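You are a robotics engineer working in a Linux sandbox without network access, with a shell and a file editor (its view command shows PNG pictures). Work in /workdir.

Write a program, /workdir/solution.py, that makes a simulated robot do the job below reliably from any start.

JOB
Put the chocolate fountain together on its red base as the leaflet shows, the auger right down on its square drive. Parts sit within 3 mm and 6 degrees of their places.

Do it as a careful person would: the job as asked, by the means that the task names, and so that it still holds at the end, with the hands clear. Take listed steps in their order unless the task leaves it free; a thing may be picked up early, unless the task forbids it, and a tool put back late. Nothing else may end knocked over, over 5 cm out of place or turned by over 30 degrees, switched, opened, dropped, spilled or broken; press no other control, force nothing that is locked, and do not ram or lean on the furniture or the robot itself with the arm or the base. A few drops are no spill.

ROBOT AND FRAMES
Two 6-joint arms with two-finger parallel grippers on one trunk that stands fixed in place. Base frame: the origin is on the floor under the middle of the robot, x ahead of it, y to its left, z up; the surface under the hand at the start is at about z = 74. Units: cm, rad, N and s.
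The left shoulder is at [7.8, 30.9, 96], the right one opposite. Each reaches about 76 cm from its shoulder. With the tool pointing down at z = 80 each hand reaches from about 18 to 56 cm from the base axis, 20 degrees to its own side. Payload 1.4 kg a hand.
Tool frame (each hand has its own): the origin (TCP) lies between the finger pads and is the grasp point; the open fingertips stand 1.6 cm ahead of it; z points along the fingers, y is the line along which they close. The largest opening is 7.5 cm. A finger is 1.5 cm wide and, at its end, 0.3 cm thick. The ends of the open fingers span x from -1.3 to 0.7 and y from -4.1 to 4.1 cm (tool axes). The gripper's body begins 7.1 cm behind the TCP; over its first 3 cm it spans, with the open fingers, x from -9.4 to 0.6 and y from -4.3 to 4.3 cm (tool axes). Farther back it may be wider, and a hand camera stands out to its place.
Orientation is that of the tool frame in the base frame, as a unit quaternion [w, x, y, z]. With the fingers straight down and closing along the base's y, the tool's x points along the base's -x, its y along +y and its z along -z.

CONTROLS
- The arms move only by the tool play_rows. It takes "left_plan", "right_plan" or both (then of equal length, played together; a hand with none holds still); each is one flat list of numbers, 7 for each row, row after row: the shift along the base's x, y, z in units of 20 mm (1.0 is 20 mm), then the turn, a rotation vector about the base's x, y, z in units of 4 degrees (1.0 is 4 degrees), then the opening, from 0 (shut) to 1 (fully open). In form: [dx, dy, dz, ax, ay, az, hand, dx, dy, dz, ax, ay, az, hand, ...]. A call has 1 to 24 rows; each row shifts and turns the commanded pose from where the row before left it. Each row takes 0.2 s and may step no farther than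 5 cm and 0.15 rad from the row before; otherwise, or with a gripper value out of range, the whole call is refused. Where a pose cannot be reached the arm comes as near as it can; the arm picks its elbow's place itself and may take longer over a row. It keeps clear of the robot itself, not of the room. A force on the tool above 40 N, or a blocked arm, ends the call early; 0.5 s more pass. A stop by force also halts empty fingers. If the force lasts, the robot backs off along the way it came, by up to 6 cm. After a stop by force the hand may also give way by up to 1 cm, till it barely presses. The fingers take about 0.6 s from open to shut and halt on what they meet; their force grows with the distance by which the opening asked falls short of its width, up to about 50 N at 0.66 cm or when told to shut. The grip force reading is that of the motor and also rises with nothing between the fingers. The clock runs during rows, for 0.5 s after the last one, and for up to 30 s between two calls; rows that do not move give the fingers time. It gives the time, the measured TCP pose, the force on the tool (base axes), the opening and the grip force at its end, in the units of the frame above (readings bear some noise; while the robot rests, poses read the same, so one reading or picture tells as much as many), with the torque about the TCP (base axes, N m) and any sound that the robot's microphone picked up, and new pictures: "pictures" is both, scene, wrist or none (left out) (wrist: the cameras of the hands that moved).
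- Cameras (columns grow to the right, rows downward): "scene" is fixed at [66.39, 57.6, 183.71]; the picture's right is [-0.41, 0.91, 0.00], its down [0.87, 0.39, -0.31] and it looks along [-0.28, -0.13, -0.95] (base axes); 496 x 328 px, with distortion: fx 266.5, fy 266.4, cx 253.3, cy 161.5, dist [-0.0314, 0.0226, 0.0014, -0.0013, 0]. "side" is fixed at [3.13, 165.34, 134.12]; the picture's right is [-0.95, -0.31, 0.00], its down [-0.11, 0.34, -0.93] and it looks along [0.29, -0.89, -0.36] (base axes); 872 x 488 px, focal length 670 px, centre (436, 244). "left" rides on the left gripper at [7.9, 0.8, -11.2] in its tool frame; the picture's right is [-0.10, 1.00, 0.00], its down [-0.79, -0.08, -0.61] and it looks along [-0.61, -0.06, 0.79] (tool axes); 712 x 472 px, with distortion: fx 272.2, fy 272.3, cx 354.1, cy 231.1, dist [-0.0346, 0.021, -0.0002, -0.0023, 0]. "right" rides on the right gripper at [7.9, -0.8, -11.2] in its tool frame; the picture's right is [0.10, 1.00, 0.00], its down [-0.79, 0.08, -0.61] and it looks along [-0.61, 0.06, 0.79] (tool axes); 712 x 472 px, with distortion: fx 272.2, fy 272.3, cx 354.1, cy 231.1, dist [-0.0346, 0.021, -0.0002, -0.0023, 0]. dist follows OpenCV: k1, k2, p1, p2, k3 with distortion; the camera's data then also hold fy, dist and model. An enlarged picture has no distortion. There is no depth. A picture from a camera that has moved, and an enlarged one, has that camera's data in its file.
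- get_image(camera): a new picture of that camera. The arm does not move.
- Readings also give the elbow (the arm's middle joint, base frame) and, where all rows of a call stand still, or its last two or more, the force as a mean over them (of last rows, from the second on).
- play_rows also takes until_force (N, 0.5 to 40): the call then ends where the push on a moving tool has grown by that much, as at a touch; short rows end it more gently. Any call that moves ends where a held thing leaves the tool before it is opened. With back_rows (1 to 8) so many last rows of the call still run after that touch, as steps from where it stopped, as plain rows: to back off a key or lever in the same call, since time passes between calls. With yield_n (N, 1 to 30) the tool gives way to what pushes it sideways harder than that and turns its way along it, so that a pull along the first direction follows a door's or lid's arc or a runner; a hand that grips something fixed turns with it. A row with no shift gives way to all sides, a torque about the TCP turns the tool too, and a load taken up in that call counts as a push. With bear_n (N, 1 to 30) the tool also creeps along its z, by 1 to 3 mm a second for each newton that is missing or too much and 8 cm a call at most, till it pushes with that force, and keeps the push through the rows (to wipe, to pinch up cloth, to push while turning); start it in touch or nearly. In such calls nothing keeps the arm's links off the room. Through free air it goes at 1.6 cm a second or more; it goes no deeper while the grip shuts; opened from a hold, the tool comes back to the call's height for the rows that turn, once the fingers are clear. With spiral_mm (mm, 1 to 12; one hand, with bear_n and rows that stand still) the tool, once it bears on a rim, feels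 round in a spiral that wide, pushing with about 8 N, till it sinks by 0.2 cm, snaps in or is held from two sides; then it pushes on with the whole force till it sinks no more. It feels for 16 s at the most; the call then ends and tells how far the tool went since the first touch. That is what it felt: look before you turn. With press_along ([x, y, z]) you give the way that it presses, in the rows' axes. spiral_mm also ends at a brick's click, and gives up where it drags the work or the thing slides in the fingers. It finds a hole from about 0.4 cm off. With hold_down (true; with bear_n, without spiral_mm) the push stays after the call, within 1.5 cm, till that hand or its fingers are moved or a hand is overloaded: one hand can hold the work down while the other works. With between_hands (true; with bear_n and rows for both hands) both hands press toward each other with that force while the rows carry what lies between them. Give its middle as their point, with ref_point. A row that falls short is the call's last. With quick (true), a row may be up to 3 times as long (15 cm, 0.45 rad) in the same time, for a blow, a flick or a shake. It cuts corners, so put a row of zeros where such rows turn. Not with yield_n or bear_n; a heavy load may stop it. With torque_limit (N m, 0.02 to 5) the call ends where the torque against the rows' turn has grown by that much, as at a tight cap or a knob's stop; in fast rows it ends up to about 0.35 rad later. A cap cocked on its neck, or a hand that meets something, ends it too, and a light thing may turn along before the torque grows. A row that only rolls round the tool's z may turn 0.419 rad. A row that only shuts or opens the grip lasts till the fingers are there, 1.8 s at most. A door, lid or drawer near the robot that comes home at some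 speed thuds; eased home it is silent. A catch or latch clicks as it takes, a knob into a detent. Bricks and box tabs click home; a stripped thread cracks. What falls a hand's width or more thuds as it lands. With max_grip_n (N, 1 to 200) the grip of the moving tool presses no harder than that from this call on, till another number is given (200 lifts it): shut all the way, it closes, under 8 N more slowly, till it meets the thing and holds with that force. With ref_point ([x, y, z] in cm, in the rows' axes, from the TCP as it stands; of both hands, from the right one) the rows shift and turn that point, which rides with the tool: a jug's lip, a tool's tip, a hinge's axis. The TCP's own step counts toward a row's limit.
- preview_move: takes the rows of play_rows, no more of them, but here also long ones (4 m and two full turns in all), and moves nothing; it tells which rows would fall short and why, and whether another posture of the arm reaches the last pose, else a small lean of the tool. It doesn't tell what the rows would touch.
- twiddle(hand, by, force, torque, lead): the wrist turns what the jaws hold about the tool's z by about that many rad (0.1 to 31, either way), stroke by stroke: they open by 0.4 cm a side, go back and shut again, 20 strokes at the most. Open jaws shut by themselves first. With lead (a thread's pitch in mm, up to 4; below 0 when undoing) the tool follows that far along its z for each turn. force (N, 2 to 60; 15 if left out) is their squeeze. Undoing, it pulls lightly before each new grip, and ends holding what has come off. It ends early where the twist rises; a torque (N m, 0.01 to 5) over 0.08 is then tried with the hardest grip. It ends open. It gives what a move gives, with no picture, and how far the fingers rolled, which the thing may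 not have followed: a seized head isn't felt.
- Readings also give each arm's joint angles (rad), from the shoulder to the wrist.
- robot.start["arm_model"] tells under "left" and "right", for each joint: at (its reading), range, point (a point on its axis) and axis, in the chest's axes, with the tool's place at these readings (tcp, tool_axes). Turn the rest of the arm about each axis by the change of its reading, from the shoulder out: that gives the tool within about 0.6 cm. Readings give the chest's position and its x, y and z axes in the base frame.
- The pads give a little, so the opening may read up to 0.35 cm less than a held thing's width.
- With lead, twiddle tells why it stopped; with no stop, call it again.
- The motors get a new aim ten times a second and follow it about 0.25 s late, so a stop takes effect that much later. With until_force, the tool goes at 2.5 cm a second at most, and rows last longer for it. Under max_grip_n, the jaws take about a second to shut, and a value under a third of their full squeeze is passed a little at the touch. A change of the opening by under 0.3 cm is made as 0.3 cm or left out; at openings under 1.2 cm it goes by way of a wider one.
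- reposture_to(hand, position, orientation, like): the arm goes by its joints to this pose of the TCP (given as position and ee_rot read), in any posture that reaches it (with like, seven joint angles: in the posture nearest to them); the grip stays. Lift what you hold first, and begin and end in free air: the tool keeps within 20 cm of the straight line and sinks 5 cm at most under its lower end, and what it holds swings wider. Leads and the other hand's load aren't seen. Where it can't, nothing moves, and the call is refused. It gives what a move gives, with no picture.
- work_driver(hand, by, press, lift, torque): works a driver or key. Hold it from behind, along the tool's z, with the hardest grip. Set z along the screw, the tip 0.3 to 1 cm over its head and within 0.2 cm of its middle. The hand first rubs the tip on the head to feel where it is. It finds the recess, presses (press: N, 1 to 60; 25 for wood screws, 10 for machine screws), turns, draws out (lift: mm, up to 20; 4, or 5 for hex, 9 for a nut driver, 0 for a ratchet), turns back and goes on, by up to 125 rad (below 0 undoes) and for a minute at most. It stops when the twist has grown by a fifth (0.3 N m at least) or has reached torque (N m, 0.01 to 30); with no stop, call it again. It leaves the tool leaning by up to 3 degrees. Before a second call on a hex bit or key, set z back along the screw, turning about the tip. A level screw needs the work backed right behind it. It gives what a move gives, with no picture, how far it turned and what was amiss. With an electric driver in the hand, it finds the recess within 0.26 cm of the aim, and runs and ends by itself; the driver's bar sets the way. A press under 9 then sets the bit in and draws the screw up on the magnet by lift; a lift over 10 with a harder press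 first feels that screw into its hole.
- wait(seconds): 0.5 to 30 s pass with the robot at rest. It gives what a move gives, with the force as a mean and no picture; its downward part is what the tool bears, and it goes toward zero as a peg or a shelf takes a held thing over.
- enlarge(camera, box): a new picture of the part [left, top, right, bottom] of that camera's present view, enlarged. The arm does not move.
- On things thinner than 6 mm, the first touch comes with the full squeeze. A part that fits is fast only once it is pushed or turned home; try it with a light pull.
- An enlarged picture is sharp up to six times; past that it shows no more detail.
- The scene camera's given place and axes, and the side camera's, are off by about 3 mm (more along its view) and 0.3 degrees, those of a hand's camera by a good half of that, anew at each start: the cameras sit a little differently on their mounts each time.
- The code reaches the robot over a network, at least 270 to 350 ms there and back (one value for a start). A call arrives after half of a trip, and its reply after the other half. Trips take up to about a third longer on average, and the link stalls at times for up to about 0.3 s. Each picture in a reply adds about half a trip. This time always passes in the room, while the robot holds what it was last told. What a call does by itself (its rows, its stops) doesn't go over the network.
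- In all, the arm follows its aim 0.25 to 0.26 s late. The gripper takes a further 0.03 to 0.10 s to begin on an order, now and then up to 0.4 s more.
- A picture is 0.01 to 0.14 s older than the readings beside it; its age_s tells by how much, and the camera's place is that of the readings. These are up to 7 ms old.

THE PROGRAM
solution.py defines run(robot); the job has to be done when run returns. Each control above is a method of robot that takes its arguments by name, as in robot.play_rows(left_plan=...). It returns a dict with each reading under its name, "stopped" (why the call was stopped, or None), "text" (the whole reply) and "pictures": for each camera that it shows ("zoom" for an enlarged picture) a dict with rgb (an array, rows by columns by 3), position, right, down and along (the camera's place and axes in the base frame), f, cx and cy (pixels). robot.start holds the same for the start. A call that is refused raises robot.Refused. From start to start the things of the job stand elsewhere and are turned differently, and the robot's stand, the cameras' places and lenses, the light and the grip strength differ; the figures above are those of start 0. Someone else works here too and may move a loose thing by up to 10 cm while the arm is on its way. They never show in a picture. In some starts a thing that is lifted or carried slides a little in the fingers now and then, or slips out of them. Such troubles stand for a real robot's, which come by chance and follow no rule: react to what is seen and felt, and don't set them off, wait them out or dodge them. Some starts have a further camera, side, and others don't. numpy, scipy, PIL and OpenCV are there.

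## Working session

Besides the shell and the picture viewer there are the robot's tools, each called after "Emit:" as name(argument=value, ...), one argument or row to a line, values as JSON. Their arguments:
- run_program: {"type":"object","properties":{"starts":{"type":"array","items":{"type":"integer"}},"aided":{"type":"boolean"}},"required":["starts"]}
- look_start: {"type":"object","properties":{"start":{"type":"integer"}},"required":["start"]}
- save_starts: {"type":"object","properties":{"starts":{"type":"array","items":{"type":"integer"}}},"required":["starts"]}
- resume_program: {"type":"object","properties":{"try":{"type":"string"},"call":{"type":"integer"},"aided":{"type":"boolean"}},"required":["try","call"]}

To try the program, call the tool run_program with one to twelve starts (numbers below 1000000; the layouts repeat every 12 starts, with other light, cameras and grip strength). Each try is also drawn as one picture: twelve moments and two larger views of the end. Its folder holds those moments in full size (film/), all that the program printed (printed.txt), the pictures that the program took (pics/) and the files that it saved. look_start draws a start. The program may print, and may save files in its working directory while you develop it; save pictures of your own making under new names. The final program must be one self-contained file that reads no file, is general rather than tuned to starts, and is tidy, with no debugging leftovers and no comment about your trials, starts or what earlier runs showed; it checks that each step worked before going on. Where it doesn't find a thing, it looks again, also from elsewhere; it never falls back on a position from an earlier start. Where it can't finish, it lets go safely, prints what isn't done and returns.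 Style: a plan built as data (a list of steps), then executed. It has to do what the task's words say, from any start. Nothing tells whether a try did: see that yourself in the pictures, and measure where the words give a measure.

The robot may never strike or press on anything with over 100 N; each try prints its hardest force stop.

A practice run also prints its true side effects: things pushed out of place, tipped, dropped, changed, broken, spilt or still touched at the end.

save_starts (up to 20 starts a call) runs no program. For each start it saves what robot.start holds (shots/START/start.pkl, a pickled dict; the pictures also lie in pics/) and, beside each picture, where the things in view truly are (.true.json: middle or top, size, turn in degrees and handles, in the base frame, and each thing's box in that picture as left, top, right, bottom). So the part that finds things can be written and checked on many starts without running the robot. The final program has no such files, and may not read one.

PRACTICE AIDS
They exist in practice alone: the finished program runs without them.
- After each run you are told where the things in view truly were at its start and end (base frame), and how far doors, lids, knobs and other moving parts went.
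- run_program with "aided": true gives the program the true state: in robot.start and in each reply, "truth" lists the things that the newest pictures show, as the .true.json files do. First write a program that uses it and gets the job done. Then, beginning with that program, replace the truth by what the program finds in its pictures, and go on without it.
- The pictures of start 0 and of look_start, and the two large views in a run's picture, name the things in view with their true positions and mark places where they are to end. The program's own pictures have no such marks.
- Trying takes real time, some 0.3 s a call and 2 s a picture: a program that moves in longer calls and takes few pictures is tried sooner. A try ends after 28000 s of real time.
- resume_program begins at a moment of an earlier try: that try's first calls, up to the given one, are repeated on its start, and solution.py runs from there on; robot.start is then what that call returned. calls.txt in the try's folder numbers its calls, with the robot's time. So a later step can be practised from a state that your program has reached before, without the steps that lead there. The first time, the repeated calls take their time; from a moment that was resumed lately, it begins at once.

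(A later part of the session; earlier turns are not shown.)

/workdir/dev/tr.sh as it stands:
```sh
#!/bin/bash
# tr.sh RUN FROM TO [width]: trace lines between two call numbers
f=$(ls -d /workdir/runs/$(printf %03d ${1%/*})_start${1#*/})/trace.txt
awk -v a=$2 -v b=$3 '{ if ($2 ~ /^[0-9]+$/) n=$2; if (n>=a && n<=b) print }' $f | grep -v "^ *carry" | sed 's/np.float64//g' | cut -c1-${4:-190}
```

Emit:
run_program(
  starts=[166,167,170,171,173,174,175,248,249,250,251,254],
  aided=true,
)

```text
start 166: the program ran to its end; ended at 218 s after 128 calls; force stops 0; side effects: none; picture: runs/030_start166/film.png
truly, at the start (base frame, cm): fountain base middle [51.1, 6.9, 79.1], turned -136.0 degrees; fountain bowl middle [63.6, 27.8, 76.1], turned -84.0 degrees; fountain auger middle [26.9, -7.4, 83.2], turned -160.0 degrees; fountain tower middle [41.0, 17.0, 81.7], turned 178.0 degrees; large fountain tier middle [48.6, -17.8, 75.6], turned 52.0 degrees; middle fountain tier middle [36.9, -30.7, 75.6], turned 127.0 degrees; small fountain tier middle [63.9, -3.8, 75.6], turned 174.0 degrees; fountain crown middle [73.0, 8.0, 75.3], turned -134.0 degrees; peg board middle [31.6, -5.7, 75.1], turned -160.0 degrees
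truly, at the end (base frame, cm): fountain base middle [51.1, 6.9, 79.1], turned -136.0 degrees; fountain bowl middle [51.4, 6.5, 83.1], turned -98.0 degrees; fountain auger middle [26.9, -7.4, 83.2], turned -160.0 degrees; fountain tower middle [41.0, 17.0, 81.7], turned 178.0 degrees; large fountain tier middle [48.6, -17.8, 75.6], turned 52.0 degrees; middle fountain tier middle [36.9, -30.7, 75.6], turned 127.0 degrees; small fountain tier middle [63.9, -3.8, 75.6], turned 174.0 degrees; fountain crown middle [73.0, 8.0, 75.3], turned -134.0 degrees; leaflet middle [-1.5, -93.2, 87.3], turned -135.0 degrees; barrel seal middle [-21.6, -54.8, 74.2], turned -135.0 degrees; parts block middle [-21.6, -70.4, 75.5], turned -135.0 degrees
INJECTED carry to [77.8 27.2] 71.9 5.851819437372849
Not fitted: auger, tower, large, middle, small, crown (TEST ENDS: bowl is on)
real 437s calls 128 cpu 35 {'play_rows': 233, 'get_image': 76, 'enlarge': 18, 'wait': 52}

start 167: the program ran to its end; ended at 187 s after 115 calls; force stops 0; side effects: none; picture: runs/030_start167/film.png
truly, at the start (base frame, cm): fountain base middle [53.6, 8.4, 79.1], turned 137.0 degrees; fountain bowl middle [69.0, 24.9, 76.1], turned -146.0 degrees; fountain auger middle [24.4, -9.0, 83.2], turned -134.0 degrees; fountain tower middle [34.1, 10.3, 81.7], turned -176.0 degrees; large fountain tier middle [51.6, -16.4, 75.6], turned -138.0 degrees; middle fountain tier middle [40.1, -26.7, 75.6], turned -126.0 degrees; small fountain tier middle [64.3, -7.7, 75.6], turned -155.0 degrees; fountain crown middle [71.4, 0.7, 75.3], turned -75.0 degrees; peg board middle [27.9, -5.4, 75.1], turned -134.0 degrees
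truly, at the end (base frame, cm): fountain base middle [53.6, 8.4, 79.1], turned 137.0 degrees; fountain bowl middle [53.4, 8.1, 83.1], turned -155.0 degrees; fountain auger middle [24.4, -9.0, 83.2], turned -134.0 degrees; fountain tower middle [34.1, 10.3, 81.7], turned -176.0 degrees; large fountain tier middle [51.6, -16.4, 75.6], turned -138.0 degrees; middle fountain tier middle [40.1, -26.7, 75.6], turned -126.0 degrees; small fountain tier middle [64.3, -7.7, 75.6], turned -155.0 degrees; fountain crown middle [71.4, 0.7, 75.3], turned -75.0 degrees; star die middle [-18.0, -66.8, 77.1], turned -135.0 degrees; leaflet middle [-1.5, -93.2, 87.3], turned -135.0 degrees; barrel seal middle [-21.6, -54.8, 74.2], turned -135.0 degrees; parts block middle [-21.6, -70.4, 75.5], turned -135.0 degrees
INJECTED carry to [77.2 24.2] 71.5 6.030245185584636
bowl: the bowl has slid in the fingers
bowl: the bowl has been moved
Not fitted: auger, tower, large, middle, small, crown (TEST ENDS: bowl is on)
real 330s calls 115 cpu 25 {'play_rows': 166, 'get_image': 57, 'enlarge': 40, 'wait': 33}

start 170: the program ran to its end; ended at 255 s after 134 calls; force stops 0; side effects: none; picture: runs/030_start170/film.png
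truly, at the start (base frame, cm): fountain base middle [48.0, 9.7, 79.1], turned -132.0 degrees; fountain bowl middle [64.5, 26.2, 76.1], turned 38.0 degrees; fountain auger middle [22.9, -8.3, 83.2], turned -146.0 degrees; fountain tower middle [29.9, -6.7, 82.7], turned -142.0 degrees; large fountain tier middle [55.5, -18.7, 75.6], turned 54.0 degrees; middle fountain tier middle [36.3, -24.3, 75.6], turned -126.0 degrees; small fountain tier middle [64.1, -6.4, 75.6], turned -42.0 degrees; fountain crown middle [76.1, 10.3, 75.3], turned 43.0 degrees; peg board middle [27.0, -5.4, 75.1], turned -146.0 degrees
truly, at the end (base frame, cm): fountain base middle [48.0, 9.7, 79.1], turned -132.0 degrees; fountain bowl middle [48.3, 9.4, 83.1], turned 46.0 degrees; fountain auger middle [22.9, -8.3, 83.2], turned -146.0 degrees; fountain tower middle [29.9, -6.7, 82.7], turned -142.0 degrees; large fountain tier middle [55.5, -18.7, 75.6], turned 54.0 degrees; middle fountain tier middle [36.3, -24.3, 75.6], turned -126.0 degrees; small fountain tier middle [64.1, -6.4, 75.6], turned -42.0 degrees; fountain crown middle [76.1, 10.3, 75.3], turned 43.0 degrees; leaflet middle [-1.5, -93.2, 87.3], turned -135.0 degrees; parts block middle [-21.6, -70.4, 75.5], turned -135.0 degrees
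INJECTED carry to [77.  24.6] 71.2 5.892292539378635
Not fitted: auger, tower, large, middle, small, crown (TEST ENDS: bowl is on)
real 516s calls 134 cpu 72 {'play_rows': 264, 'get_image': 74, 'enlarge': 29, 'wait': 51}

start 171: the program ran to its end; ended at 135 s after 81 calls; force stops 0; side effects: none; picture: runs/030_start171/film.png
truly, at the start (base frame, cm): fountain base middle [51.5, 6.5, 79.1], turned -137.0 degrees; fountain bowl middle [66.6, 25.4, 76.1], turned -53.0 degrees; fountain auger middle [25.8, -5.8, 83.2], turned -138.0 degrees; fountain tower middle [43.3, 17.0, 81.7], turned -29.0 degrees; large fountain tier middle [41.3, -15.1, 75.6], turned -130.0 degrees; middle fountain tier middle [34.6, -35.8, 75.6], turned -20.0 degrees; small fountain tier middle [66.3, -7.0, 75.6], turned 131.0 degrees; fountain crown middle [72.9, 3.8, 75.3], turned 77.0 degrees; peg board middle [29.5, -2.5, 75.1], turned -138.0 degrees
truly, at the end (base frame, cm): fountain base middle [51.5, 6.5, 79.1], turned -137.0 degrees; fountain bowl middle [51.8, 6.2, 83.1], turned -84.0 degrees; fountain auger middle [25.8, -5.8, 83.2], turned -138.0 degrees; fountain tower middle [43.3, 17.0, 81.7], turned -29.0 degrees; large fountain tier middle [41.3, -15.1, 75.6], turned -130.0 degrees; middle fountain tier middle [34.6, -35.8, 75.6], turned -20.0 degrees; small fountain tier middle [66.3, -7.0, 75.6], turned 131.0 degrees; fountain crown middle [72.9, 3.8, 75.3], turned 77.0 degrees; star die middle [-18.0, -66.8, 77.1], turned -135.0 degrees; leaflet middle [-1.5, -93.2, 87.3], turned -135.0 degrees
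INJECTED carry to [76.  23.4] 70.3 5.0536576600336565
bowl: the bowl cannot be put there as it is held
Not fitted: auger, tower, large, middle, small, crown (TEST ENDS: bowl is on)
real 258s calls 81 cpu 14 {'play_rows': 140, 'get_image': 50, 'enlarge': 19, 'wait': 31}

start 173: the program ran to its end; ended at 137 s after 83 calls; force stops 0; side effects: none; picture: runs/030_start173/film.png
truly, at the start (base frame, cm): fountain base middle [51.1, 6.6, 79.1], turned -137.0 degrees; fountain bowl middle [64.0, 25.0, 76.1], turned -135.0 degrees; fountain auger middle [25.0, -8.8, 83.2], turned -144.0 degrees; fountain tower middle [37.3, 11.7, 81.7], turned -160.0 degrees; large fountain tier middle [49.6, -18.9, 75.6], turned -144.0 degrees; middle fountain tier middle [30.4, -26.8, 75.6], turned -23.0 degrees; small fountain tier middle [71.6, 8.7, 75.6], turned 52.0 degrees; fountain crown middle [59.9, -4.0, 75.3], turned -38.0 degrees; peg board middle [29.0, -5.9, 75.1], turned -144.0 degrees
truly, at the end (base frame, cm): fountain base middle [51.1, 6.6, 79.1], turned -137.0 degrees; fountain bowl middle [51.4, 6.3, 83.1], turned -142.0 degrees; fountain auger middle [25.0, -8.8, 83.2], turned -144.0 degrees; fountain tower middle [37.3, 11.7, 81.7], turned -160.0 degrees; large fountain tier middle [49.6, -18.9, 75.6], turned -144.0 degrees; middle fountain tier middle [30.4, -26.8, 75.6], turned -23.0 degrees; small fountain tier middle [71.6, 8.7, 75.6], turned 52.0 degrees; fountain crown middle [59.9, -4.0, 75.3], turned -38.0 degrees; star die middle [-18.0, -66.8, 77.1], turned -135.0 degrees; leaflet middle [-1.5, -93.2, 87.3], turned -135.0 degrees; parts block middle [-21.6, -70.4, 75.5], turned -135.0 degrees; barrel seal middle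 [-21.6, -54.8, 74.2], turned -135.0 degrees
INJECTED carry to [76.4 26.6] 70.4 5.096391244544745
bowl: the bowl cannot be put there as it is held
Not fitted: auger, tower, large, middle, small, crown (TEST ENDS: bowl is on)
real 257s calls 83 cpu 18 {'play_rows': 127, 'get_image': 46, 'enlarge': 34, 'wait': 24}

start 174: the program ran to its end; ended at 244 s after 140 calls; force stops 0; side effects: none; picture: runs/030_start174/film.png
truly, at the start (base frame, cm): fountain base middle [51.9, 10.7, 79.1], turned 39.0 degrees; fountain bowl middle [67.6, 28.7, 76.1], turned -38.0 degrees; fountain auger middle [27.9, -6.1, 83.2], turned -137.0 degrees; fountain tower middle [35.1, 4.7, 82.7], turned 51.0 degrees; large fountain tier middle [46.0, -13.8, 75.6], turned 53.0 degrees; middle fountain tier middle [32.3, -24.1, 75.6], turned -140.0 degrees; small fountain tier middle [66.8, -5.7, 75.6], turned -74.0 degrees; fountain crown middle [77.7, 12.2, 75.3], turned 136.0 degrees; peg board middle [31.6, -2.6, 75.1], turned -137.0 degrees
truly, at the end (base frame, cm): fountain base middle [51.9, 10.7, 79.1], turned 39.0 degrees; fountain bowl middle [51.7, 11.0, 83.1], turned -14.0 degrees; fountain auger middle [27.9, -6.1, 83.2], turned -137.0 degrees; fountain tower middle [35.1, 4.7, 82.7], turned 51.0 degrees; large fountain tier middle [46.0, -13.8, 75.6], turned 53.0 degrees; middle fountain tier middle [32.3, -24.1, 75.6], turned -140.0 degrees; small fountain tier middle [66.8, -5.7, 75.6], turned -74.0 degrees; fountain crown middle [77.7, 12.2, 75.3], turned 136.0 degrees; leaflet middle [-1.5, -93.2, 87.3], turned -135.0 degrees; parts block middle [-21.6, -70.4, 75.5], turned -135.0 degrees
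INJECTED carry to [79.  29.7] 73.0 6.3963439394052735
Not fitted: auger, tower, large, middle, small, crown (TEST ENDS: bowl is on)
real 434s calls 140 cpu 48 {'play_rows': 214, 'get_image': 70, 'enlarge': 39, 'wait': 44}

start 175: the program ran to its end; ended at 259 s after 143 calls; force stops 0; side effects: none; picture: runs/030_start175/film.png
truly, at the start (base frame, cm): fountain base middle [50.8, 9.1, 79.1], turned -153.0 degrees; fountain bowl middle [65.5, 29.1, 76.1], turned 169.0 degrees; fountain auger middle [25.7, -5.8, 83.2], turned -132.0 degrees; fountain tower middle [36.5, -10.5, 81.7], turned -136.0 degrees; large fountain tier middle [46.0, -18.9, 75.6], turned -39.0 degrees; middle fountain tier middle [31.0, -32.0, 75.6], turned -162.0 degrees; small fountain tier middle [69.0, -0.3, 75.6], turned -9.0 degrees; fountain crown middle [79.7, 19.5, 75.3], turned 136.0 degrees; peg board middle [29.1, -2.1, 75.1], turned -132.0 degrees
truly, at the end (base frame, cm): fountain base middle [50.8, 9.1, 79.1], turned -153.0 degrees; fountain bowl middle [51.0, 8.7, 83.1], turned 139.0 degrees; fountain auger middle [25.7, -5.8, 83.2], turned -132.0 degrees; fountain tower middle [36.5, -10.5, 81.7], turned -136.0 degrees; large fountain tier middle [46.0, -18.9, 75.6], turned -39.0 degrees; middle fountain tier middle [31.0, -32.0, 75.6], turned -162.0 degrees; small fountain tier middle [69.0, -0.3, 75.6], turned -9.0 degrees; fountain crown middle [79.7, 19.5, 75.3], turned 136.0 degrees; star die middle [-18.0, -66.8, 77.1], turned -135.0 degrees; leaflet middle [-1.5, -93.2, 87.3], turned -135.0 degrees; parts block middle [-21.6, -70.4, 75.5], turned -135.0 degrees
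INJECTED carry to [77.2 33.8] 71.3 5.782470998030384
Not fitted: auger, tower, large, middle, small, crown (TEST ENDS: bowl is on)
real 475s calls 143 cpu 46 {'play_rows': 235, 'get_image': 74, 'enlarge': 50, 'wait': 49}

start 248: the program ran to its end; ended at 172 s after 85 calls; force stops 0; side effects: none; picture: runs/030_start248/film.png
truly, at the start (base frame, cm): fountain base middle [46.9, 8.8, 79.1], turned -134.0 degrees; fountain bowl middle [65.7, 29.3, 76.1], turned 164.0 degrees; fountain auger middle [27.2, -6.2, 83.2], turned -164.0 degrees; fountain tower middle [33.1, -24.3, 76.2], turned 177.0 degrees; large fountain tier middle [54.5, -17.1, 75.6], turned 119.0 degrees; middle fountain tier middle [24.2, -22.1, 75.6], turned 136.0 degrees; small fountain tier middle [68.8, 2.8, 75.6], turned -6.0 degrees; fountain crown middle [79.8, 19.3, 75.3], turned -39.0 degrees; peg board middle [32.0, -4.9, 75.1], turned -164.0 degrees
truly, at the end (base frame, cm): fountain base middle [46.9, 8.8, 79.1], turned -134.0 degrees; fountain bowl middle [73.9, 32.5, 76.1], turned 133.0 degrees; fountain auger middle [27.2, -6.2, 83.2], turned -164.0 degrees; fountain tower middle [33.1, -24.3, 76.2], turned 177.0 degrees; large fountain tier middle [54.5, -17.1, 75.6], turned 119.0 degrees; middle fountain tier middle [24.2, -22.1, 75.6], turned 136.0 degrees; small fountain tier middle [68.8, 2.8, 75.6], turned -6.0 degrees; fountain crown middle [79.8, 19.3, 75.3], turned -39.0 degrees; star die middle [-18.0, -66.8, 77.1], turned -135.0 degrees; parts block middle [-21.6, -70.4, 75.5], turned -135.0 degrees; leaflet middle [-1.5, -93.2, 87.3], turned -135.0 degrees
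INJECTED carry to [78.9 33. ] 72.9 6.15801086809443
bowl: the bowl cannot be put there as it is held
bowl: there is no place to put the bowl down
bowl: there is no place to put the bowl down
bowl: there is no place to put the bowl down
bowl: there is no place to put the bowl down
bowl: there is no place to put the bowl down
bowl: there is no place to put the bowl down
bowl: there is no place to put the bowl down
bowl: there is no place to put the bowl down
bowl: there is no place to put the bowl down
bowl: there is no place to put the bowl down
bowl: there is no place to put the bowl down
Not fitted: bowl, auger, tower, large, middle, small, crown (too many setbacks)
real 316s calls 85 cpu 51 {'play_rows': 135, 'get_image': 35, 'enlarge': 56, 'wait': 24}

start 249: the program ran to its end; ended at 173 s after 106 calls; force stops 0; side effects: none; picture: runs/030_start249/film.png
truly, at the start (base frame, cm): fountain base middle [40.2, 46.8, 79.1], turned -85.0 degrees; fountain bowl middle [38.3, 78.7, 76.1], turned -77.0 degrees; fountain auger middle [33.2, 16.6, 83.2], turned -91.0 degrees; fountain tower middle [31.0, 23.3, 82.7], turned -71.0 degrees; large fountain tier middle [52.9, 27.9, 75.6], turned -117.0 degrees; middle fountain tier middle [53.1, 9.6, 75.6], turned -76.0 degrees; small fountain tier middle [58.9, 50.2, 75.6], turned -63.0 degrees; fountain crown middle [58.1, 78.1, 75.3], turned 77.0 degrees; barrel seal middle [33.5, -49.0, 74.2], turned -90.0 degrees; star die middle [44.5, -55.0, 77.1], turned -90.0 degrees; parts block middle [44.5, -60.0, 75.5], turned -90.0 degrees; press piston middle [33.5, -60.0, 75.5], turned -90.0 degrees; peg board middle [33.3, 21.6, 75.1], turned -91.0 degrees; press barrel middle [33.5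, -71.0, 79.0], turned -90.0 degrees
truly, at the end (base frame, cm): fountain base middle [40.2, 46.8, 79.1], turned -85.0 degrees; fountain bowl middle [40.7, 46.9, 83.1], turned -127.0 degrees; fountain auger middle [33.2, 16.6, 83.2], turned -91.0 degrees; fountain tower middle [31.0, 23.3, 82.7], turned -71.0 degrees; large fountain tier middle [52.9, 27.9, 75.6], turned -117.0 degrees; middle fountain tier middle [53.1, 9.6, 75.6], turned -76.0 degrees; small fountain tier middle [58.9, 50.2, 75.6], turned -63.0 degrees; fountain crown middle [58.1, 78.1, 75.3], turned 77.0 degrees
INJECTED carry to [38.5 78.8] 58.6 1.107204438266235
bowl: the bowl has been moved
Not fitted: auger, tower, large, middle, small, crown (TEST ENDS: bowl is on)
real 335s calls 106 cpu 29 {'play_rows': 148, 'get_image': 62, 'enlarge': 40, 'wait': 36}

start 250: the program ran to its end; ended at 147 s after 78 calls; force stops 0; side effects: none; picture: runs/030_start250/film.png
truly, at the start (base frame, cm): fountain base middle [51.1, 6.9, 79.1], turned -136.0 degrees; fountain bowl middle [63.6, 27.8, 76.1], turned -84.0 degrees; fountain auger middle [26.9, -7.4, 83.2], turned -160.0 degrees; fountain tower middle [41.0, 17.0, 81.7], turned 178.0 degrees; large fountain tier middle [48.6, -17.8, 75.6], turned 52.0 degrees; middle fountain tier middle [36.9, -30.7, 75.6], turned 127.0 degrees; small fountain tier middle [63.9, -3.8, 75.6], turned 174.0 degrees; fountain crown middle [73.0, 8.0, 75.3], turned -134.0 degrees; peg board middle [31.6, -5.7, 75.1], turned -160.0 degrees
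truly, at the end (base frame, cm): fountain base middle [51.1, 6.9, 79.1], turned -136.0 degrees; fountain bowl middle [51.3, 6.6, 83.1], turned -105.0 degrees; fountain auger middle [26.9, -7.4, 83.2], turned -160.0 degrees; fountain tower middle [41.0, 17.0, 81.7], turned 178.0 degrees; large fountain tier middle [48.6, -17.8, 75.6], turned 52.0 degrees; middle fountain tier middle [36.9, -30.7, 75.6], turned 127.0 degrees; small fountain tier middle [63.9, -3.8, 75.6], turned 174.0 degrees; fountain crown middle [73.0, 8.0, 75.3], turned -134.0 degrees; star die middle [-18.0, -66.8, 77.1], turned -135.0 degrees; leaflet middle [-1.5, -93.2, 87.3], turned -135.0 degrees; parts block middle [-21.6, -70.4, 75.5], turned -135.0 degrees
INJECTED carry to [76.  29.7] 70.0 4.938162706802555
bowl: the bowl cannot be put there as it is held
Not fitted: auger, tower, large, middle, small, crown (TEST ENDS: bowl is on)
real 292s calls 78 cpu 35 {'play_rows': 136, 'get_image': 41, 'enlarge': 38, 'wait': 23}

start 251: the program ran to its end; ended at 114 s after 62 calls; force stops 0; side effects: none; picture: runs/030_start251/film.png
truly, at the start (base frame, cm): fountain base middle [53.6, 8.4, 79.1], turned 137.0 degrees; fountain bowl middle [69.0, 24.9, 76.1], turned -146.0 degrees; fountain auger middle [24.4, -9.0, 83.2], turned -134.0 degrees; fountain tower middle [34.1, 10.3, 81.7], turned -176.0 degrees; large fountain tier middle [51.6, -16.4, 75.6], turned -138.0 degrees; middle fountain tier middle [40.1, -26.7, 75.6], turned -126.0 degrees; small fountain tier middle [64.3, -7.7, 75.6], turned -155.0 degrees; fountain crown middle [71.4, 0.7, 75.3], turned -75.0 degrees; peg board middle [27.9, -5.4, 75.1], turned -134.0 degrees
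truly, at the end (base frame, cm): fountain base middle [53.6, 8.4, 79.1], turned 137.0 degrees; fountain bowl middle [68.0, 25.1, 76.1], turned -144.0 degrees; fountain auger middle [24.4, -9.0, 83.2], turned -134.0 degrees; fountain tower middle [34.1, 10.3, 81.7], turned -176.0 degrees; large fountain tier middle [51.6, -16.4, 75.6], turned -138.0 degrees; middle fountain tier middle [40.1, -26.7, 75.6], turned -126.0 degrees; small fountain tier middle [64.3, -7.7, 75.6], turned -155.0 degrees; fountain crown middle [71.4, 0.7, 75.3], turned -75.0 degrees; leaflet middle [-1.5, -93.2, 87.3], turned -135.0 degrees; parts block middle [-21.6, -70.4, 75.5], turned -135.0 degrees
INJECTED carry to [79.9 27.5] 73.9 7.073597329682121
bowl: the bowl cannot be put there as it is held
bowl: there is no place to put the bowl down
bowl: there is no place to put the bowl down
bowl: there is no place to put the bowl down
bowl: there is no place to put the bowl down
bowl: there is no place to put the bowl down
bowl: there is no place to put the bowl down
bowl: there is no place to put the bowl down
bowl: there is no place to put the bowl down
bowl: there is no place to put the bowl down
bowl: there is no place to put the bowl down
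bowl: there is no place to put the bowl down
Not fitted: bowl, auger, tower, large, middle, small, crown (too many setbacks)
real 225s calls 62 cpu 27 {'play_rows': 75, 'get_image': 27, 'enlarge': 71, 'wait': 11}

start 254: the program ran to its end; ended at 136 s after 82 calls; force stops 0; side effects: none; picture: runs/030_start254/film.png
truly, at the start (base frame, cm): fountain base middle [48.0, 9.7, 79.1], turned -132.0 degrees; fountain bowl middle [64.5, 26.2, 76.1], turned 38.0 degrees; fountain auger middle [22.9, -8.3, 83.2], turned -146.0 degrees; fountain tower middle [29.9, -6.7, 82.7], turned -142.0 degrees; large fountain tier middle [55.5, -18.7, 75.6], turned 54.0 degrees; middle fountain tier middle [36.3, -24.3, 75.6], turned -126.0 degrees; small fountain tier middle [64.1, -6.4, 75.6], turned -42.0 degrees; fountain crown middle [76.1, 10.3, 75.3], turned 43.0 degrees; peg board middle [27.0, -5.4, 75.1], turned -146.0 degrees
truly, at the end (base frame, cm): fountain base middle [48.0, 9.7, 79.1], turned -132.0 degrees; fountain bowl middle [48.3, 9.5, 83.1], turned 44.0 degrees; fountain auger middle [22.9, -8.3, 83.2], turned -146.0 degrees; fountain tower middle [29.9, -6.7, 82.7], turned -142.0 degrees; large fountain tier middle [55.5, -18.7, 75.6], turned 54.0 degrees; middle fountain tier middle [36.3, -24.3, 75.6], turned -126.0 degrees; small fountain tier middle [64.1, -6.4, 75.6], turned -42.0 degrees; fountain crown middle [76.1, 10.3, 75.3], turned 43.0 degrees; leaflet middle [-1.5, -93.2, 87.3], turned -135.0 degrees; parts block middle [-21.6, -70.4, 75.5], turned -135.0 degrees
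INJECTED carry to [76.1 32.7] 70.2 5.14189874181507
bowl: the bowl cannot be put there as it is held
   STOPPED 74 stopped in row 5 (left hand): the held thing left the tool; the comman
Not fitted: auger, tower, large, middle, small, crown (TEST ENDS: bowl is on)
real 247s calls 82 cpu 23 {'play_rows': 109, 'get_image': 32, 'enlarge': 48, 'wait': 17}
```

```bash
cd /workdir && for s in 166 167 171 248 251 254; do echo "=== $s"; bash dev/tr.sh 30/$s 0 140 210 | grep -v "hunt\|glance\|park\|chase" | head -42; done
```

```text
=== 166
### INJECTED carry to [77.8 27.2] 71.9 5.851819437372849
take 14 t=16 bowl left t28 c5.9 w0.65
  look 19 l w7.5 [49.9, 31.6, 94.2] corr [0.05, 0.07, 0.26] 4.57deg bowl:0.72/577 base:0.71/115 tower:0.70/113 crown:0.61/81 small:0.54/75
  look 23 l w7.5 [50.2, 24.2, 94.5] corr [-0.04, 0.09, 0.09] 0.65deg bowl:0.70/576 small:0.72/109 crown:0.62/105 base:0.92/94
  look 28 l w2.16 [52.2, 24.1, 82.8] corr [-0.06, 0.21, 0.05] 0.55deg bowl:0.72/692 tower:0.80/253
  look 31 l w2.16 [54.3, 24.3, 80.2] corr [-0.03, -0.13, 0.01] 0.08deg bowl:0.75/742 tower:0.77/144
  look 35 l w2.16 [55.2, 24.9, 78.3] corr [0.04, -0.01, 0.0] 0.22deg bowl:0.75/398 tower:0.86/88
  look 39 l w0.31 [54.0, 25.0, 79.2] corr [0.0, -0.01, 0.03] 0.04deg bowl:0.37/412 tower:0.76/149
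      held bowl off seat [10.56, 21.06, -6.83] moved [0.0, 0.0, 0.0] 0.0deg err[0.28, -0.15, -2.58] tilt 3.8/14 | err[0.3, 0.27, 0.01]
set_down 39 t=65 left [77.79, 27.24, 73.99]
  look 43 l w0.31 [67.8, 29.0, 79.6] corr [-0.01, 0.05, -0.06] 0.15deg bowl:0.39/412 tower:0.93/27
      held bowl off seat [24.75, 20.44, -6.39] moved [0.0, 0.0, 0.0] 0.0deg err[0.15, 0.04, -2.24] tilt 3.0/14 | err[0.31, 0.27, 0.01]
lower 43 t=74 left [77.79, 27.24, 73.99]
  look 50 l w2.1 [66.3, 29.4, 83.4] corr [-0.1, -0.05, 0.02] 0.31deg bowl:0.78/696 tower:0.92/52
take 50 t=89 bowl left t28 c8.9 w0.65
  look 55 l w2.1 [65.8, 29.8, 83.3] corr [-0.01, 0.1, -0.0] 0.15deg bowl:0.80/694 tower:0.97/44
  look 58 l w2.1 [67.7, 29.4, 81.0] corr [-0.06, 0.01, -0.14] 0.16deg bowl:0.81/380
  look 64 l w2.1 [68.2, 29.0, 78.3] corr [-0.03, -0.01, -0.03] 0.23deg bowl:0.81/396
  look 68 l w0.28 [66.7, 29.0, 78.4] corr [0.05, 0.0, 0.1] 0.06deg bowl:0.20/401 tower:0.97/29
      held bowl off seat [23.62, 20.63, -7.85] moved [0.0, 0.0, 0.0] 0.0deg err[0.11, 0.25, -2.5] tilt 4.5/13 | err[0.24, 0.2, 0.01]
set_down 68 t=111 left [62.0, 33.0, 74.0]
  look 72 l w0.28 [53.5, 28.0, 80.0] corr [-0.01, -0.06, 0.01] 0.08deg bowl:0.19/412 tower:0.77/112
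      held bowl off seat [9.49, 25.68, -5.84] moved [0.0, 0.0, 0.0] 0.0deg err[0.09, 0.03, -2.69] tilt 2.3/16 | err[0.24, 0.2, 0.01]
lower 72 t=120 left [62.0, 33.0, 74.0]
  look 79 l w2.18 [52.7, 26.9, 83.7] corr [-0.08, -0.06, 0.07] 0.15deg bowl:0.75/681 tower:0.77/178
take 79 t=137 bowl left t38 c1.6 w3.3
  look 84 l w5.49 [61.0, 32.8, 82.8] corr [-0.08, -0.04, -0.09] 0.17deg bowl:0.74/500 crown:0.72/119
  look 87 l w5.49 [61.6, 33.0, 78.9] corr [0.02, 0.0, 0.07] 0.07deg bowl:0.71/583 crown:0.76/124
  look 91 l w5.49 [61.7, 32.9, 76.3] corr [0.0, -0.15, -0.01] 0.16deg bowl:0.70/533 crown:0.75/117
  look 95 l w3.14 [61.1, 32.7, 77.7] corr [0.0, -0.04, -0.03] 0.06deg bowl:0.71/528 crown:0.77/102
      held bowl off seat [9.82, 25.97, -5.56] moved [0.02, -0.04, 0.03] 0.8deg err[0.14, 0.22, 0.0] tilt 1.0/1 | err[0.2, 0.12, 0.01]
seat 95 t=160 left bowl
  look 99 l w3.14 [44.5, 10.3, 92.5] corr [0.06, 0.23, -0.0] 0.53deg bowl:0.73/528 large:0.86/133 tower:0.83/129 base:0.89/84 middle:0.81/72 board:0.99/61
      held bowl off seat [-6.86, 3.44, 9.22] moved [-0.0, 0.0, 0.0] 0.0deg err[0.3, 0.06, -0.02] tilt 1.5/2 | err[0.24, 0.15, 0.01]
thread 101 t=173 left bowl  10.0 0.13
  look 103 l w3.14 [50.9, 7.2, 86.9] corr [-0.04, 0.04, -0.13] 0.24deg bowl:0.71/529 large:0.83/190 base:0.86/136
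      held bowl off seat [-0.48, 0.35, 3.61] moved [-0.0, 0.0, -0.0] 0.0deg err[0.31, 0.07, -0.03] tilt 1.5/2 | err[0.25, 0.13, 0.01]
  look 110 l w3.14 [51.5, 7.0, 88.1] corr [-0.01, -0.02, 0.06] 0.04deg bowl:0.71/530 large:0.81/218 base:0.89/158
      held bowl off seat [0.16, 0.08, 4.83] moved [-0.0, 0.0, -0.0] 0.0deg err[0.28, 0.12, -0.01] tilt 0.2/0 | err[0.25, 0.13, 0.01]
  look 116 l w3.14 [51.3, 6.9, 85.6] corr [-0.03, 0.0, -0.05] 0.07deg bowl:0.72/528 large:0.82/174 base:0.85/137
      held bowl off seat [0.0, 0.01, 2.3] moved [0.0, -0.0, -0.0] 0.0deg err[0.33, 0.14, -0.04] tilt 0.2/0 | err[0.25, 0.13, 0.01]
home 116 t=192 left bowl 
=== 167
### INJECTED carry to [77.2 24.2] 71.5 6.030245185584636
take 23 t=18 bowl left t28 c6.0 w0.65
  look 28 l w7.5 [54.4, 29.8, 94.0] corr [-0.63, 0.55, -0.45] 3.01deg bowl:0.77/566 base:0.84/139 crown:0.71/95 small:0.81/94
  look 32 l w7.5 [54.5, 21.7, 94.2] corr [-0.16, -0.23, 0.08] 0.50deg bowl:0.79/569 crown:0.78/113 small:0.91/89 base:0.86/83
  look 37 l w2.18 [57.0, 25.3, 83.0] corr [0.45, -0.15, 0.08] 0.24deg bowl:0.83/687 tower:0.95/41
  look 40 l w2.18 [58.6, 25.4, 80.4] corr [0.15, 0.12, 0.16] 0.13deg bowl:0.84/380
  look 44 l w2.18 [59.4, 25.4, 78.4] corr [-0.0, 0.09, 0.02] 0.08deg bowl:0.82/399
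  look 48 l w0.29 [57.6, 25.6, 78.8] corr [-0.01, -0.0, -0.0] 0.05deg bowl:0.42/418 tower:0.97/30
      held bowl off seat [14.96, 16.47, -5.08] moved [1.57, -0.61, 2.34] 14.6deg err[1.07, -0.35, -0.06] tilt 9.7/13 | err[-0.09, 0.37, -0.01]
lower 48 t=76 left [68.86, 25.31, 73.98]
  look 55 l w2.19 [58.2, 25.9, 84.6] corr [0.26, -0.01, 0.14] 0.51deg bowl:0.61/718 tower:0.87/131
### bowl: the bowl has slid in the fingers
take 55 t=91 bowl left t38 c1.8 w3.3
  look 60 l w5.49 [67.0, 25.4, 82.1] corr [-0.05, -0.23, -0.23] 0.32deg bowl:0.53/523 crown:0.76/97
  look 63 l w5.49 [67.9, 25.6, 79.1] corr [-0.03, -0.14, 0.06] 0.09deg bowl:0.45/590 crown:0.72/75
### bowl: the bowl has been moved
take 65 t=110 bowl left t38 c1.8 w3.3
  look 70 l w5.49 [66.6, 26.3, 82.1] corr [-0.01, -0.0, -0.0] 0.17deg bowl:0.82/531 crown:0.73/127
  look 73 l w5.49 [67.4, 26.3, 78.9] corr [0.04, 0.17, -0.01] 0.06deg bowl:0.79/571 crown:0.81/134
  look 78 l w5.49 [67.6, 25.9, 76.3] corr [-0.0, -0.09, -0.02] 0.03deg bowl:0.79/531 crown:0.74/137
  look 82 l w3.12 [66.9, 26.1, 77.4] corr [-0.02, 0.02, -0.09] 0.13deg bowl:0.75/513 crown:0.78/130
      held bowl off seat [13.77, 17.53, -6.0] moved [-0.11, -0.02, -0.05] 0.3deg err[0.1, 0.36, 0.04] tilt 1.7/2 | err[0.04, 0.3, -0.01]
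seat 82 t=132 left bowl
  look 86 l w3.12 [43.4, 12.5, 92.8] corr [-0.1, 0.22, -0.14] 0.32deg bowl:0.76/513 large:0.95/94 middle:0.82/78 tower:0.68/68 base:0.86/41
      held bowl off seat [-9.73, 3.98, 9.35] moved [-0.0, 0.0, 0.0] 0.0deg err[0.08, 0.3, 0.09] tilt 1.0/1 | err[0.06, 0.32, -0.01]
thread 88 t=143 left bowl  10.0 0.13
  look 90 l w3.12 [52.7, 8.7, 87.0] corr [0.05, -0.06, -0.15] 0.25deg bowl:0.75/513 large:0.86/177 base:0.88/129
      held bowl off seat [-0.52, 0.19, 3.61] moved [0.0, -0.0, 0.0] 0.0deg err[0.12, 0.31, -0.05] tilt 1.9/2 | err[0.06, 0.33, -0.01]
  look 97 l w3.12 [53.2, 8.6, 88.2] corr [-0.02, -0.02, 0.01] 0.03deg bowl:0.74/513 large:0.85/198 base:0.87/137
      held bowl off seat [0.1, 0.04, 4.76] moved [0.0, -0.0, -0.0] 0.0deg err[0.08, 0.29, 0.0] tilt 0.2/0 | err[0.06, 0.33, -0.01]
  look 103 l w3.12 [53.5, 8.5, 86.0] corr [0.03, 0.06, -0.05] 0.07deg bowl:0.76/513 large:0.84/173 base:0.89/134
      held bowl off seat [0.36, -0.09, 2.64] moved [0.0, -0.0, 0.0] 0.0deg err[0.12, 0.25, -0.01] tilt 0.8/1 | err[0.06, 0.32, -0.01]
home 103 t=161 left bowl 
  look 108 l w3.12 [53.2, 8.5, 83.4] corr [0.02, -0.02, 0.03] 0.03deg bowl:0.73/514 large:0.83/155 base:0.88/78
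      held bowl off seat [0.07, -0.05, 0.01] moved [0.0, -0.0, -0.0] 0.1deg err[0.05, 0.29, -0.05] tilt 0.2/0 | err[0.06, 0.33, -0.01]
inspect 111 t=174 left bowl
  look 113 l w5.52 [53.4, 8.5, 91.1] corr [-0.06, 0.01, 0.01] 0.08deg bowl:0.82/442 large:0.87/154
### Not fitted: auger, tower, large, middle, small, crown (TEST ENDS: bowl is on)
### real 330s calls 115 cpu 25 {'play_rows': 166, 'get_image': 57, 'enlarge': 40, 'wait': 33}
=== 171
### INJECTED carry to [76.  23.4] 70.3 5.0536576600336565
take 14 t=19 bowl left t22 c5.1 w0.65
  look 19 l w7.51 [52.1, 30.6, 94.6] corr [-0.47, 0.74, 0.28] 1.40deg bowl:0.77/563 base:0.89/98 small:0.73/93 crown:0.72/92 tower:0.84/100
  look 23 l w7.51 [52.6, 22.1, 94.1] corr [-0.06, -0.2, -0.16] 0.16deg bowl:0.75/577 small:0.86/141 crown:0.75/110 base:0.92/85
  look 28 l w2.16 [55.7, 22.1, 83.4] corr [0.15, 0.05, 0.07] 0.17deg bowl:0.83/714 tower:0.89/236 large:0.94/43
  look 31 l w2.16 [57.2, 22.3, 80.4] corr [-0.01, -0.12, 0.02] 0.10deg bowl:0.85/381 tower:0.90/132 base:0.88/36
  look 35 l w2.16 [57.7, 22.8, 78.2] corr [-0.01, 0.02, -0.02] 0.04deg bowl:0.85/411 tower:0.93/92
  look 41 l w0.3 [56.7, 22.5, 79.1] corr [0.04, -0.05, 0.07] 0.13deg bowl:0.85/418 tower:0.85/152
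      held bowl off seat [13.89, 18.1, -5.04] moved [0.9, -0.85, 1.81] 12.5deg err[-0.1, 0.45, -0.01] tilt 8.7/9 | err[-0.06, 0.36, 0.01]
set_down 41 t=71 left [76.02, 23.37, 74.0]
### bowl: the bowl cannot be put there as it is held
seat 41 t=71 left bowl
  look 45 l w0.3 [32.9, 5.6, 91.5] corr [0.01, 0.09, -0.09] 0.23deg bowl:0.84/417 board:0.98/134 auger:0.67/86 crown:0.86/43
      held bowl off seat [-10.48, -2.29, 5.73] moved [-0.01, -0.01, -0.02] 0.1deg err[-0.02, 0.18, -0.02] tilt 2.0/2 | err[-0.08, 0.38, 0.01]
thread 47 t=84 left bowl  10.0 0.13
  look 49 l w0.3 [42.8, 8.3, 89.4] corr [0.04, -0.03, -0.05] 0.12deg bowl:0.83/417 board:0.97/248 tower:0.65/172 auger:0.54/70
      held bowl off seat [-0.48, 0.42, 3.7] moved [-0.0, -0.0, -0.0] 0.0deg err[-0.05, 0.37, -0.04] tilt 1.7/2 | err[-0.1, 0.37, 0.01]
  look 56 l w0.3 [43.5, 7.7, 90.2] corr [0.01, 0.03, -0.12] 0.09deg bowl:0.84/417 board:0.97/258 tower:0.73/160 auger:0.58/105
      held bowl off seat [0.34, -0.29, 4.81] moved [-0.0, -0.0, 0.0] 0.0deg err[-0.0, 0.3, -0.03] tilt 0.6/1 | err[-0.1, 0.36, 0.0]
  look 63 l w0.27 [43.3, 7.8, 90.1] corr [0.01, 0.0, -0.01] 0.06deg bowl:0.65/422 board:0.97/259 tower:0.73/160 auger:0.60/99
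      held bowl off seat [0.06, -0.01, 4.18] moved [-0.06, 0.06, -0.5] 1.0deg err[-0.15, 0.35, 0.03] tilt 0.7/0 | err[-0.1, 0.37, 0.0]
  look 69 l w0.27 [43.1, 7.9, 88.4] corr [-0.0, 0.06, -0.07] 0.10deg bowl:0.85/427 board:0.97/251 tower:0.72/171 auger:0.60/89
      held bowl off seat [0.09, -0.09, 2.34] moved [0.12, -0.02, -0.14] 0.4deg err[-0.04, 0.29, -0.11] tilt 0.2/0 | err[-0.1, 0.37, 0.0]
home 69 t=111 left bowl 
  look 74 l w0.27 [43.1, 7.8, 85.9] corr [-0.0, 0.0, -0.02] 0.17deg bowl:0.83/428 board:0.96/247 tower:0.68/169 auger:0.62/63 crown:0.78/44
      held bowl off seat [0.08, -0.06, -0.1] moved [0.02, -0.0, 0.01] 0.1deg err[-0.06, 0.32, -0.14] tilt 0.4/0 | err[-0.1, 0.36, 0.0]
inspect 77 t=123 left bowl
  look 79 l w2.19 [42.7, 7.4, 92.8] corr [-0.0, -0.03, 0.07] 0.15deg bowl:0.83/761 board:0.96/247 tower:0.70/191 auger:0.63/112 crown:0.80/103 large:0.87/98 small:0.71/54
### Not fitted: auger, tower, large, middle, small, crown (TEST ENDS: bowl is on)
### real 258s calls 81 cpu 14 {'play_rows': 140, 'get_image': 50, 'enlarge': 19, 'wait': 31}
=== 248
### INJECTED carry to [78.9 33. ] 72.9 6.15801086809443
take 25 t=16 bowl left t28 c6.2 w0.65
  look 30 l w7.5 [53.4, 33.0, 94.8] corr [0.86, 0.33, 0.68] 3.97deg bowl:0.73/583 small:0.72/122 crown:0.61/92 base:0.84/70
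  look 34 l w7.5 [52.6, 25.0, 94.1] corr [-0.11, -0.13, -0.08] 0.26deg bowl:0.70/575 small:0.79/146 crown:0.66/97 base:0.87/30
  look 39 l w2.18 [54.5, 25.4, 82.8] corr [-0.43, 0.02, -0.12] 0.15deg bowl:0.76/661 crown:0.65/118 base:0.81/40
  look 42 l w2.18 [56.8, 25.9, 80.2] corr [-0.03, -0.11, 0.03] 0.12deg bowl:0.76/729 crown:0.63/118
  look 45 l w2.18 [57.7, 26.2, 78.4] corr [-0.03, 0.01, 0.01] 0.03deg bowl:0.75/392 crown:0.68/111
  look 50 l w0.29 [56.5, 26.4, 79.0] corr [0.02, 0.0, 0.05] 0.01deg bowl:0.37/407 crown:0.23/129
      held bowl off seat [16.42, 20.89, -7.16] moved [0.0, 0.0, 0.0] 0.0deg err[0.75, 0.01, -2.72] tilt 4.0/14 | err[1.1, -0.01, -0.01]
set_down 50 t=86 left [78.89, 33.02, 73.99]
  look 55 l w0.29 [68.7, 34.5, 78.0] corr [0.51, 0.04, -0.66] 1.04deg bowl:0.38/407 crown:0.22/127
      held bowl off seat [28.99, 24.4, -8.22] moved [0.0, 0.0, 0.0] 0.0deg err[1.43, 0.13, -2.38] tilt 4.2/14 | err[1.1, -0.01, -0.01]
lower 55 t=101 left [78.89, 33.02, 73.99]
  look 63 l w2.18 [67.7, 34.9, 82.1] corr [0.57, 0.01, 0.37] 0.91deg bowl:0.79/735 crown:0.72/111
take 63 t=123 bowl left t28 c8.8 w0.65
  look 68 l w2.18 [65.6, 33.0, 83.4] corr [0.07, -0.03, 0.1] 0.17deg bowl:0.77/670 crown:0.69/113
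  look 71 l w2.18 [66.9, 32.8, 80.4] corr [-0.09, -0.02, -0.11] 0.16deg bowl:0.78/731 crown:0.73/87
  look 76 l w2.18 [68.0, 33.0, 78.2] corr [-0.03, 0.02, -0.06] 0.13deg bowl:0.75/390 crown:0.76/69
  look 80 l w0.45 [66.0, 33.1, 78.1] corr [0.03, 0.0, 0.2] 0.12deg bowl:0.27/398 crown:0.20/133
      held bowl off seat [25.59, 24.35, -8.37] moved [0.0, 0.0, 0.0] 0.0deg err[0.56, 0.59, -2.94] tilt 5.6/13 | err[1.28, 0.11, -0.01]
set_down 80 t=146 left [62.0, 33.0, 74.0]
### bowl: the bowl cannot be put there as it is held
put_away 80 t=146 left
### bowl: there is no place to put the bowl down
put_away 80 t=146 left
### bowl: there is no place to put the bowl down
put_away 80 t=146 left
### bowl: there is no place to put the bowl down
put_away 80 t=146 left
### bowl: there is no place to put the bowl down
put_away 80 t=146 left
### bowl: there is no place to put the bowl down
put_away 80 t=146 left
### bowl: there is no place to put the bowl down
put_away 80 t=146 left
### bowl: there is no place to put the bowl down
put_away 80 t=146 left
### bowl: there is no place to put the bowl down
put_away 80 t=146 left
### bowl: there is no place to put the bowl down
put_away 80 t=146 left
### bowl: there is no place to put the bowl down
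=== 251
### INJECTED carry to [79.9 27.5] 73.9 7.073597329682121
take 33 t=20 bowl left t34 c7.1 w0.65
  look 38 l w7.5 [55.9, 28.0, 93.8] corr [0.16, -0.66, -0.5] 2.72deg bowl:0.75/584 base:0.87/128 crown:0.72/97 small:0.79/94
  look 42 l w7.5 [55.3, 21.1, 94.3] corr [0.02, -0.03, 0.13] 0.14deg bowl:0.74/571 crown:0.71/113 small:0.86/86 base:0.91/84
  look 47 l w2.18 [58.2, 29.9, 82.7] corr [0.11, -0.54, 0.07] 0.36deg bowl:0.76/701
  look 50 l w2.18 [60.2, 29.7, 79.8] corr [0.05, 0.12, 0.01] 0.06deg bowl:0.76/381
  look 53 l w2.18 [61.0, 29.1, 78.2] corr [0.02, 0.02, -0.0] 0.02deg bowl:0.75/391
  look 57 l w0.44 [59.8, 29.1, 78.8] corr [0.01, -0.0, 0.02] 0.01deg bowl:0.29/405
      held bowl off seat [13.43, 17.27, -7.55] moved [0.0, 0.0, 0.0] 0.0deg err[-0.35, -0.65, -3.48] tilt 4.0/20 | err[0.34, -0.61, 0.02]
set_down 57 t=93 left [79.9, 27.45, 74.01]
### bowl: the bowl cannot be put there as it is held
put_away 57 t=93 left
### bowl: there is no place to put the bowl down
put_away 57 t=93 left
### bowl: there is no place to put the bowl down
put_away 57 t=93 left
### bowl: there is no place to put the bowl down
put_away 57 t=93 left
### bowl: there is no place to put the bowl down
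put_away 57 t=93 left
### bowl: there is no place to put the bowl down
put_away 57 t=93 left
### bowl: there is no place to put the bowl down
put_away 57 t=93 left
### bowl: there is no place to put the bowl down
put_away 57 t=93 left
### bowl: there is no place to put the bowl down
put_away 57 t=93 left
### bowl: there is no place to put the bowl down
put_away 57 t=93 left
### bowl: there is no place to put the bowl down
put_away 57 t=93 left
### bowl: there is no place to put the bowl down
### Not fitted: bowl, auger, tower, large, middle, small, crown (too many setbacks)
put_away 57 t=93 left
put_away 57 t=93 left
### real 225s calls 62 cpu 27 {'play_rows': 75, 'get_image': 27, 'enlarge': 71, 'wait': 11}
=== 254
### INJECTED carry to [76.1 32.7] 70.2 5.14189874181507
take 24 t=18 bowl left t22 c5.1 w0.65
  look 29 l w7.5 [50.1, 29.9, 93.9] corr [-0.46, -0.14, -0.32] 2.28deg bowl:0.65/574 base:0.82/141 small:0.58/116 crown:0.60/93
  look 33 l w7.5 [50.3, 22.6, 94.0] corr [0.12, -0.0, -0.19] 0.33deg bowl:0.62/575 small:0.71/125 crown:0.53/102 base:0.93/78
  look 38 l w2.18 [52.7, 26.5, 83.4] corr [-0.01, 0.1, 0.02] 0.16deg bowl:0.71/709 crown:0.59/116
  look 41 l w2.18 [54.6, 26.2, 80.4] corr [0.21, -0.04, 0.13] 0.33deg bowl:0.72/390 crown:0.62/124
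  look 44 l w2.18 [55.1, 26.1, 78.4] corr [0.08, -0.01, -0.02] 0.16deg bowl:0.71/405 crown:0.59/127
  look 48 l w0.29 [53.3, 26.4, 79.2] corr [-0.04, 0.02, 0.0] 0.08deg bowl:0.72/415 crown:0.65/75
      held bowl off seat [14.61, 16.33, -5.09] moved [0.5, -0.62, 1.75] 12.5deg err[-0.11, -0.02, 0.03] tilt 7.8/8 | err[-0.14, 0.02, -0.01]
set_down 48 t=80 left [76.12, 32.74, 73.98]
### bowl: the bowl cannot be put there as it is held
seat 48 t=80 left bowl
  look 52 l w0.29 [29.0, 5.8, 91.2] corr [-0.05, 0.03, -0.31] 0.68deg bowl:0.72/415 auger:0.59/124 board:0.94/129
      held bowl off seat [-10.41, -2.28, 5.37] moved [-0.0, -0.0, 0.0] 0.0deg err[-0.09, 0.03, -0.39] tilt 1.7/1 | err[-0.14, -0.0, -0.01]
thread 54 t=93 left bowl  10.0 0.13
  look 56 l w0.29 [39.2, 7.9, 90.0] corr [0.09, -0.07, -0.07] 0.40deg bowl:0.72/415 board:0.95/215 auger:0.49/184 tower:0.67/108 crown:0.77/24
      held bowl off seat [-0.09, -0.39, 4.29] moved [-0.0, 0.0, 0.01] 0.0deg err[0.03, -0.12, -0.27] tilt 0.8/1 | err[-0.19, 0.11, -0.01]
  look 63 l w0.29 [39.3, 8.2, 90.0] corr [0.09, -0.03, 0.0] 0.14deg bowl:0.71/414 board:0.96/216 auger:0.52/184 tower:0.62/106 crown:0.74/51
      held bowl off seat [0.03, -0.22, 3.51] moved [-0.03, -0.03, -0.93] 2.2deg err[0.07, -0.13, -0.25] tilt 2.0/2 | err[-0.23, 0.13, -0.01]
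  look 70 l w0.29 [39.2, 8.3, 90.9] corr [-0.03, -0.02, -0.01] 0.12deg bowl:0.71/414 board:0.95/209 auger:0.50/185 tower:0.63/106
      held bowl off seat [0.14, -0.22, 4.7] moved [-0.02, -0.01, -0.04] 0.3deg err[0.11, -0.24, -0.26] tilt 0.2/1 | err[-0.23, 0.14, -0.01]
###    STOPPED 74 stopped in row 5 (left hand): the held thing left the tool; the comman
inspect 78 t=125 left bowl
  look 80 l w2.09 [38.6, 8.3, 95.6] corr [-0.13, -0.01, 0.11] 0.10deg bowl:0.49/707 board:0.93/197 auger:0.55/170 tower:0.61/126 small:0.51/100 crown:0.56/92 large:0.85/42
### Not fitted: auger, tower, large, middle, small, crown (TEST ENDS: bowl is on)
### real 247s calls 82 cpu 23 {'play_rows': 109, 'get_image': 32, 'enlarge': 48, 'wait': 17}
```

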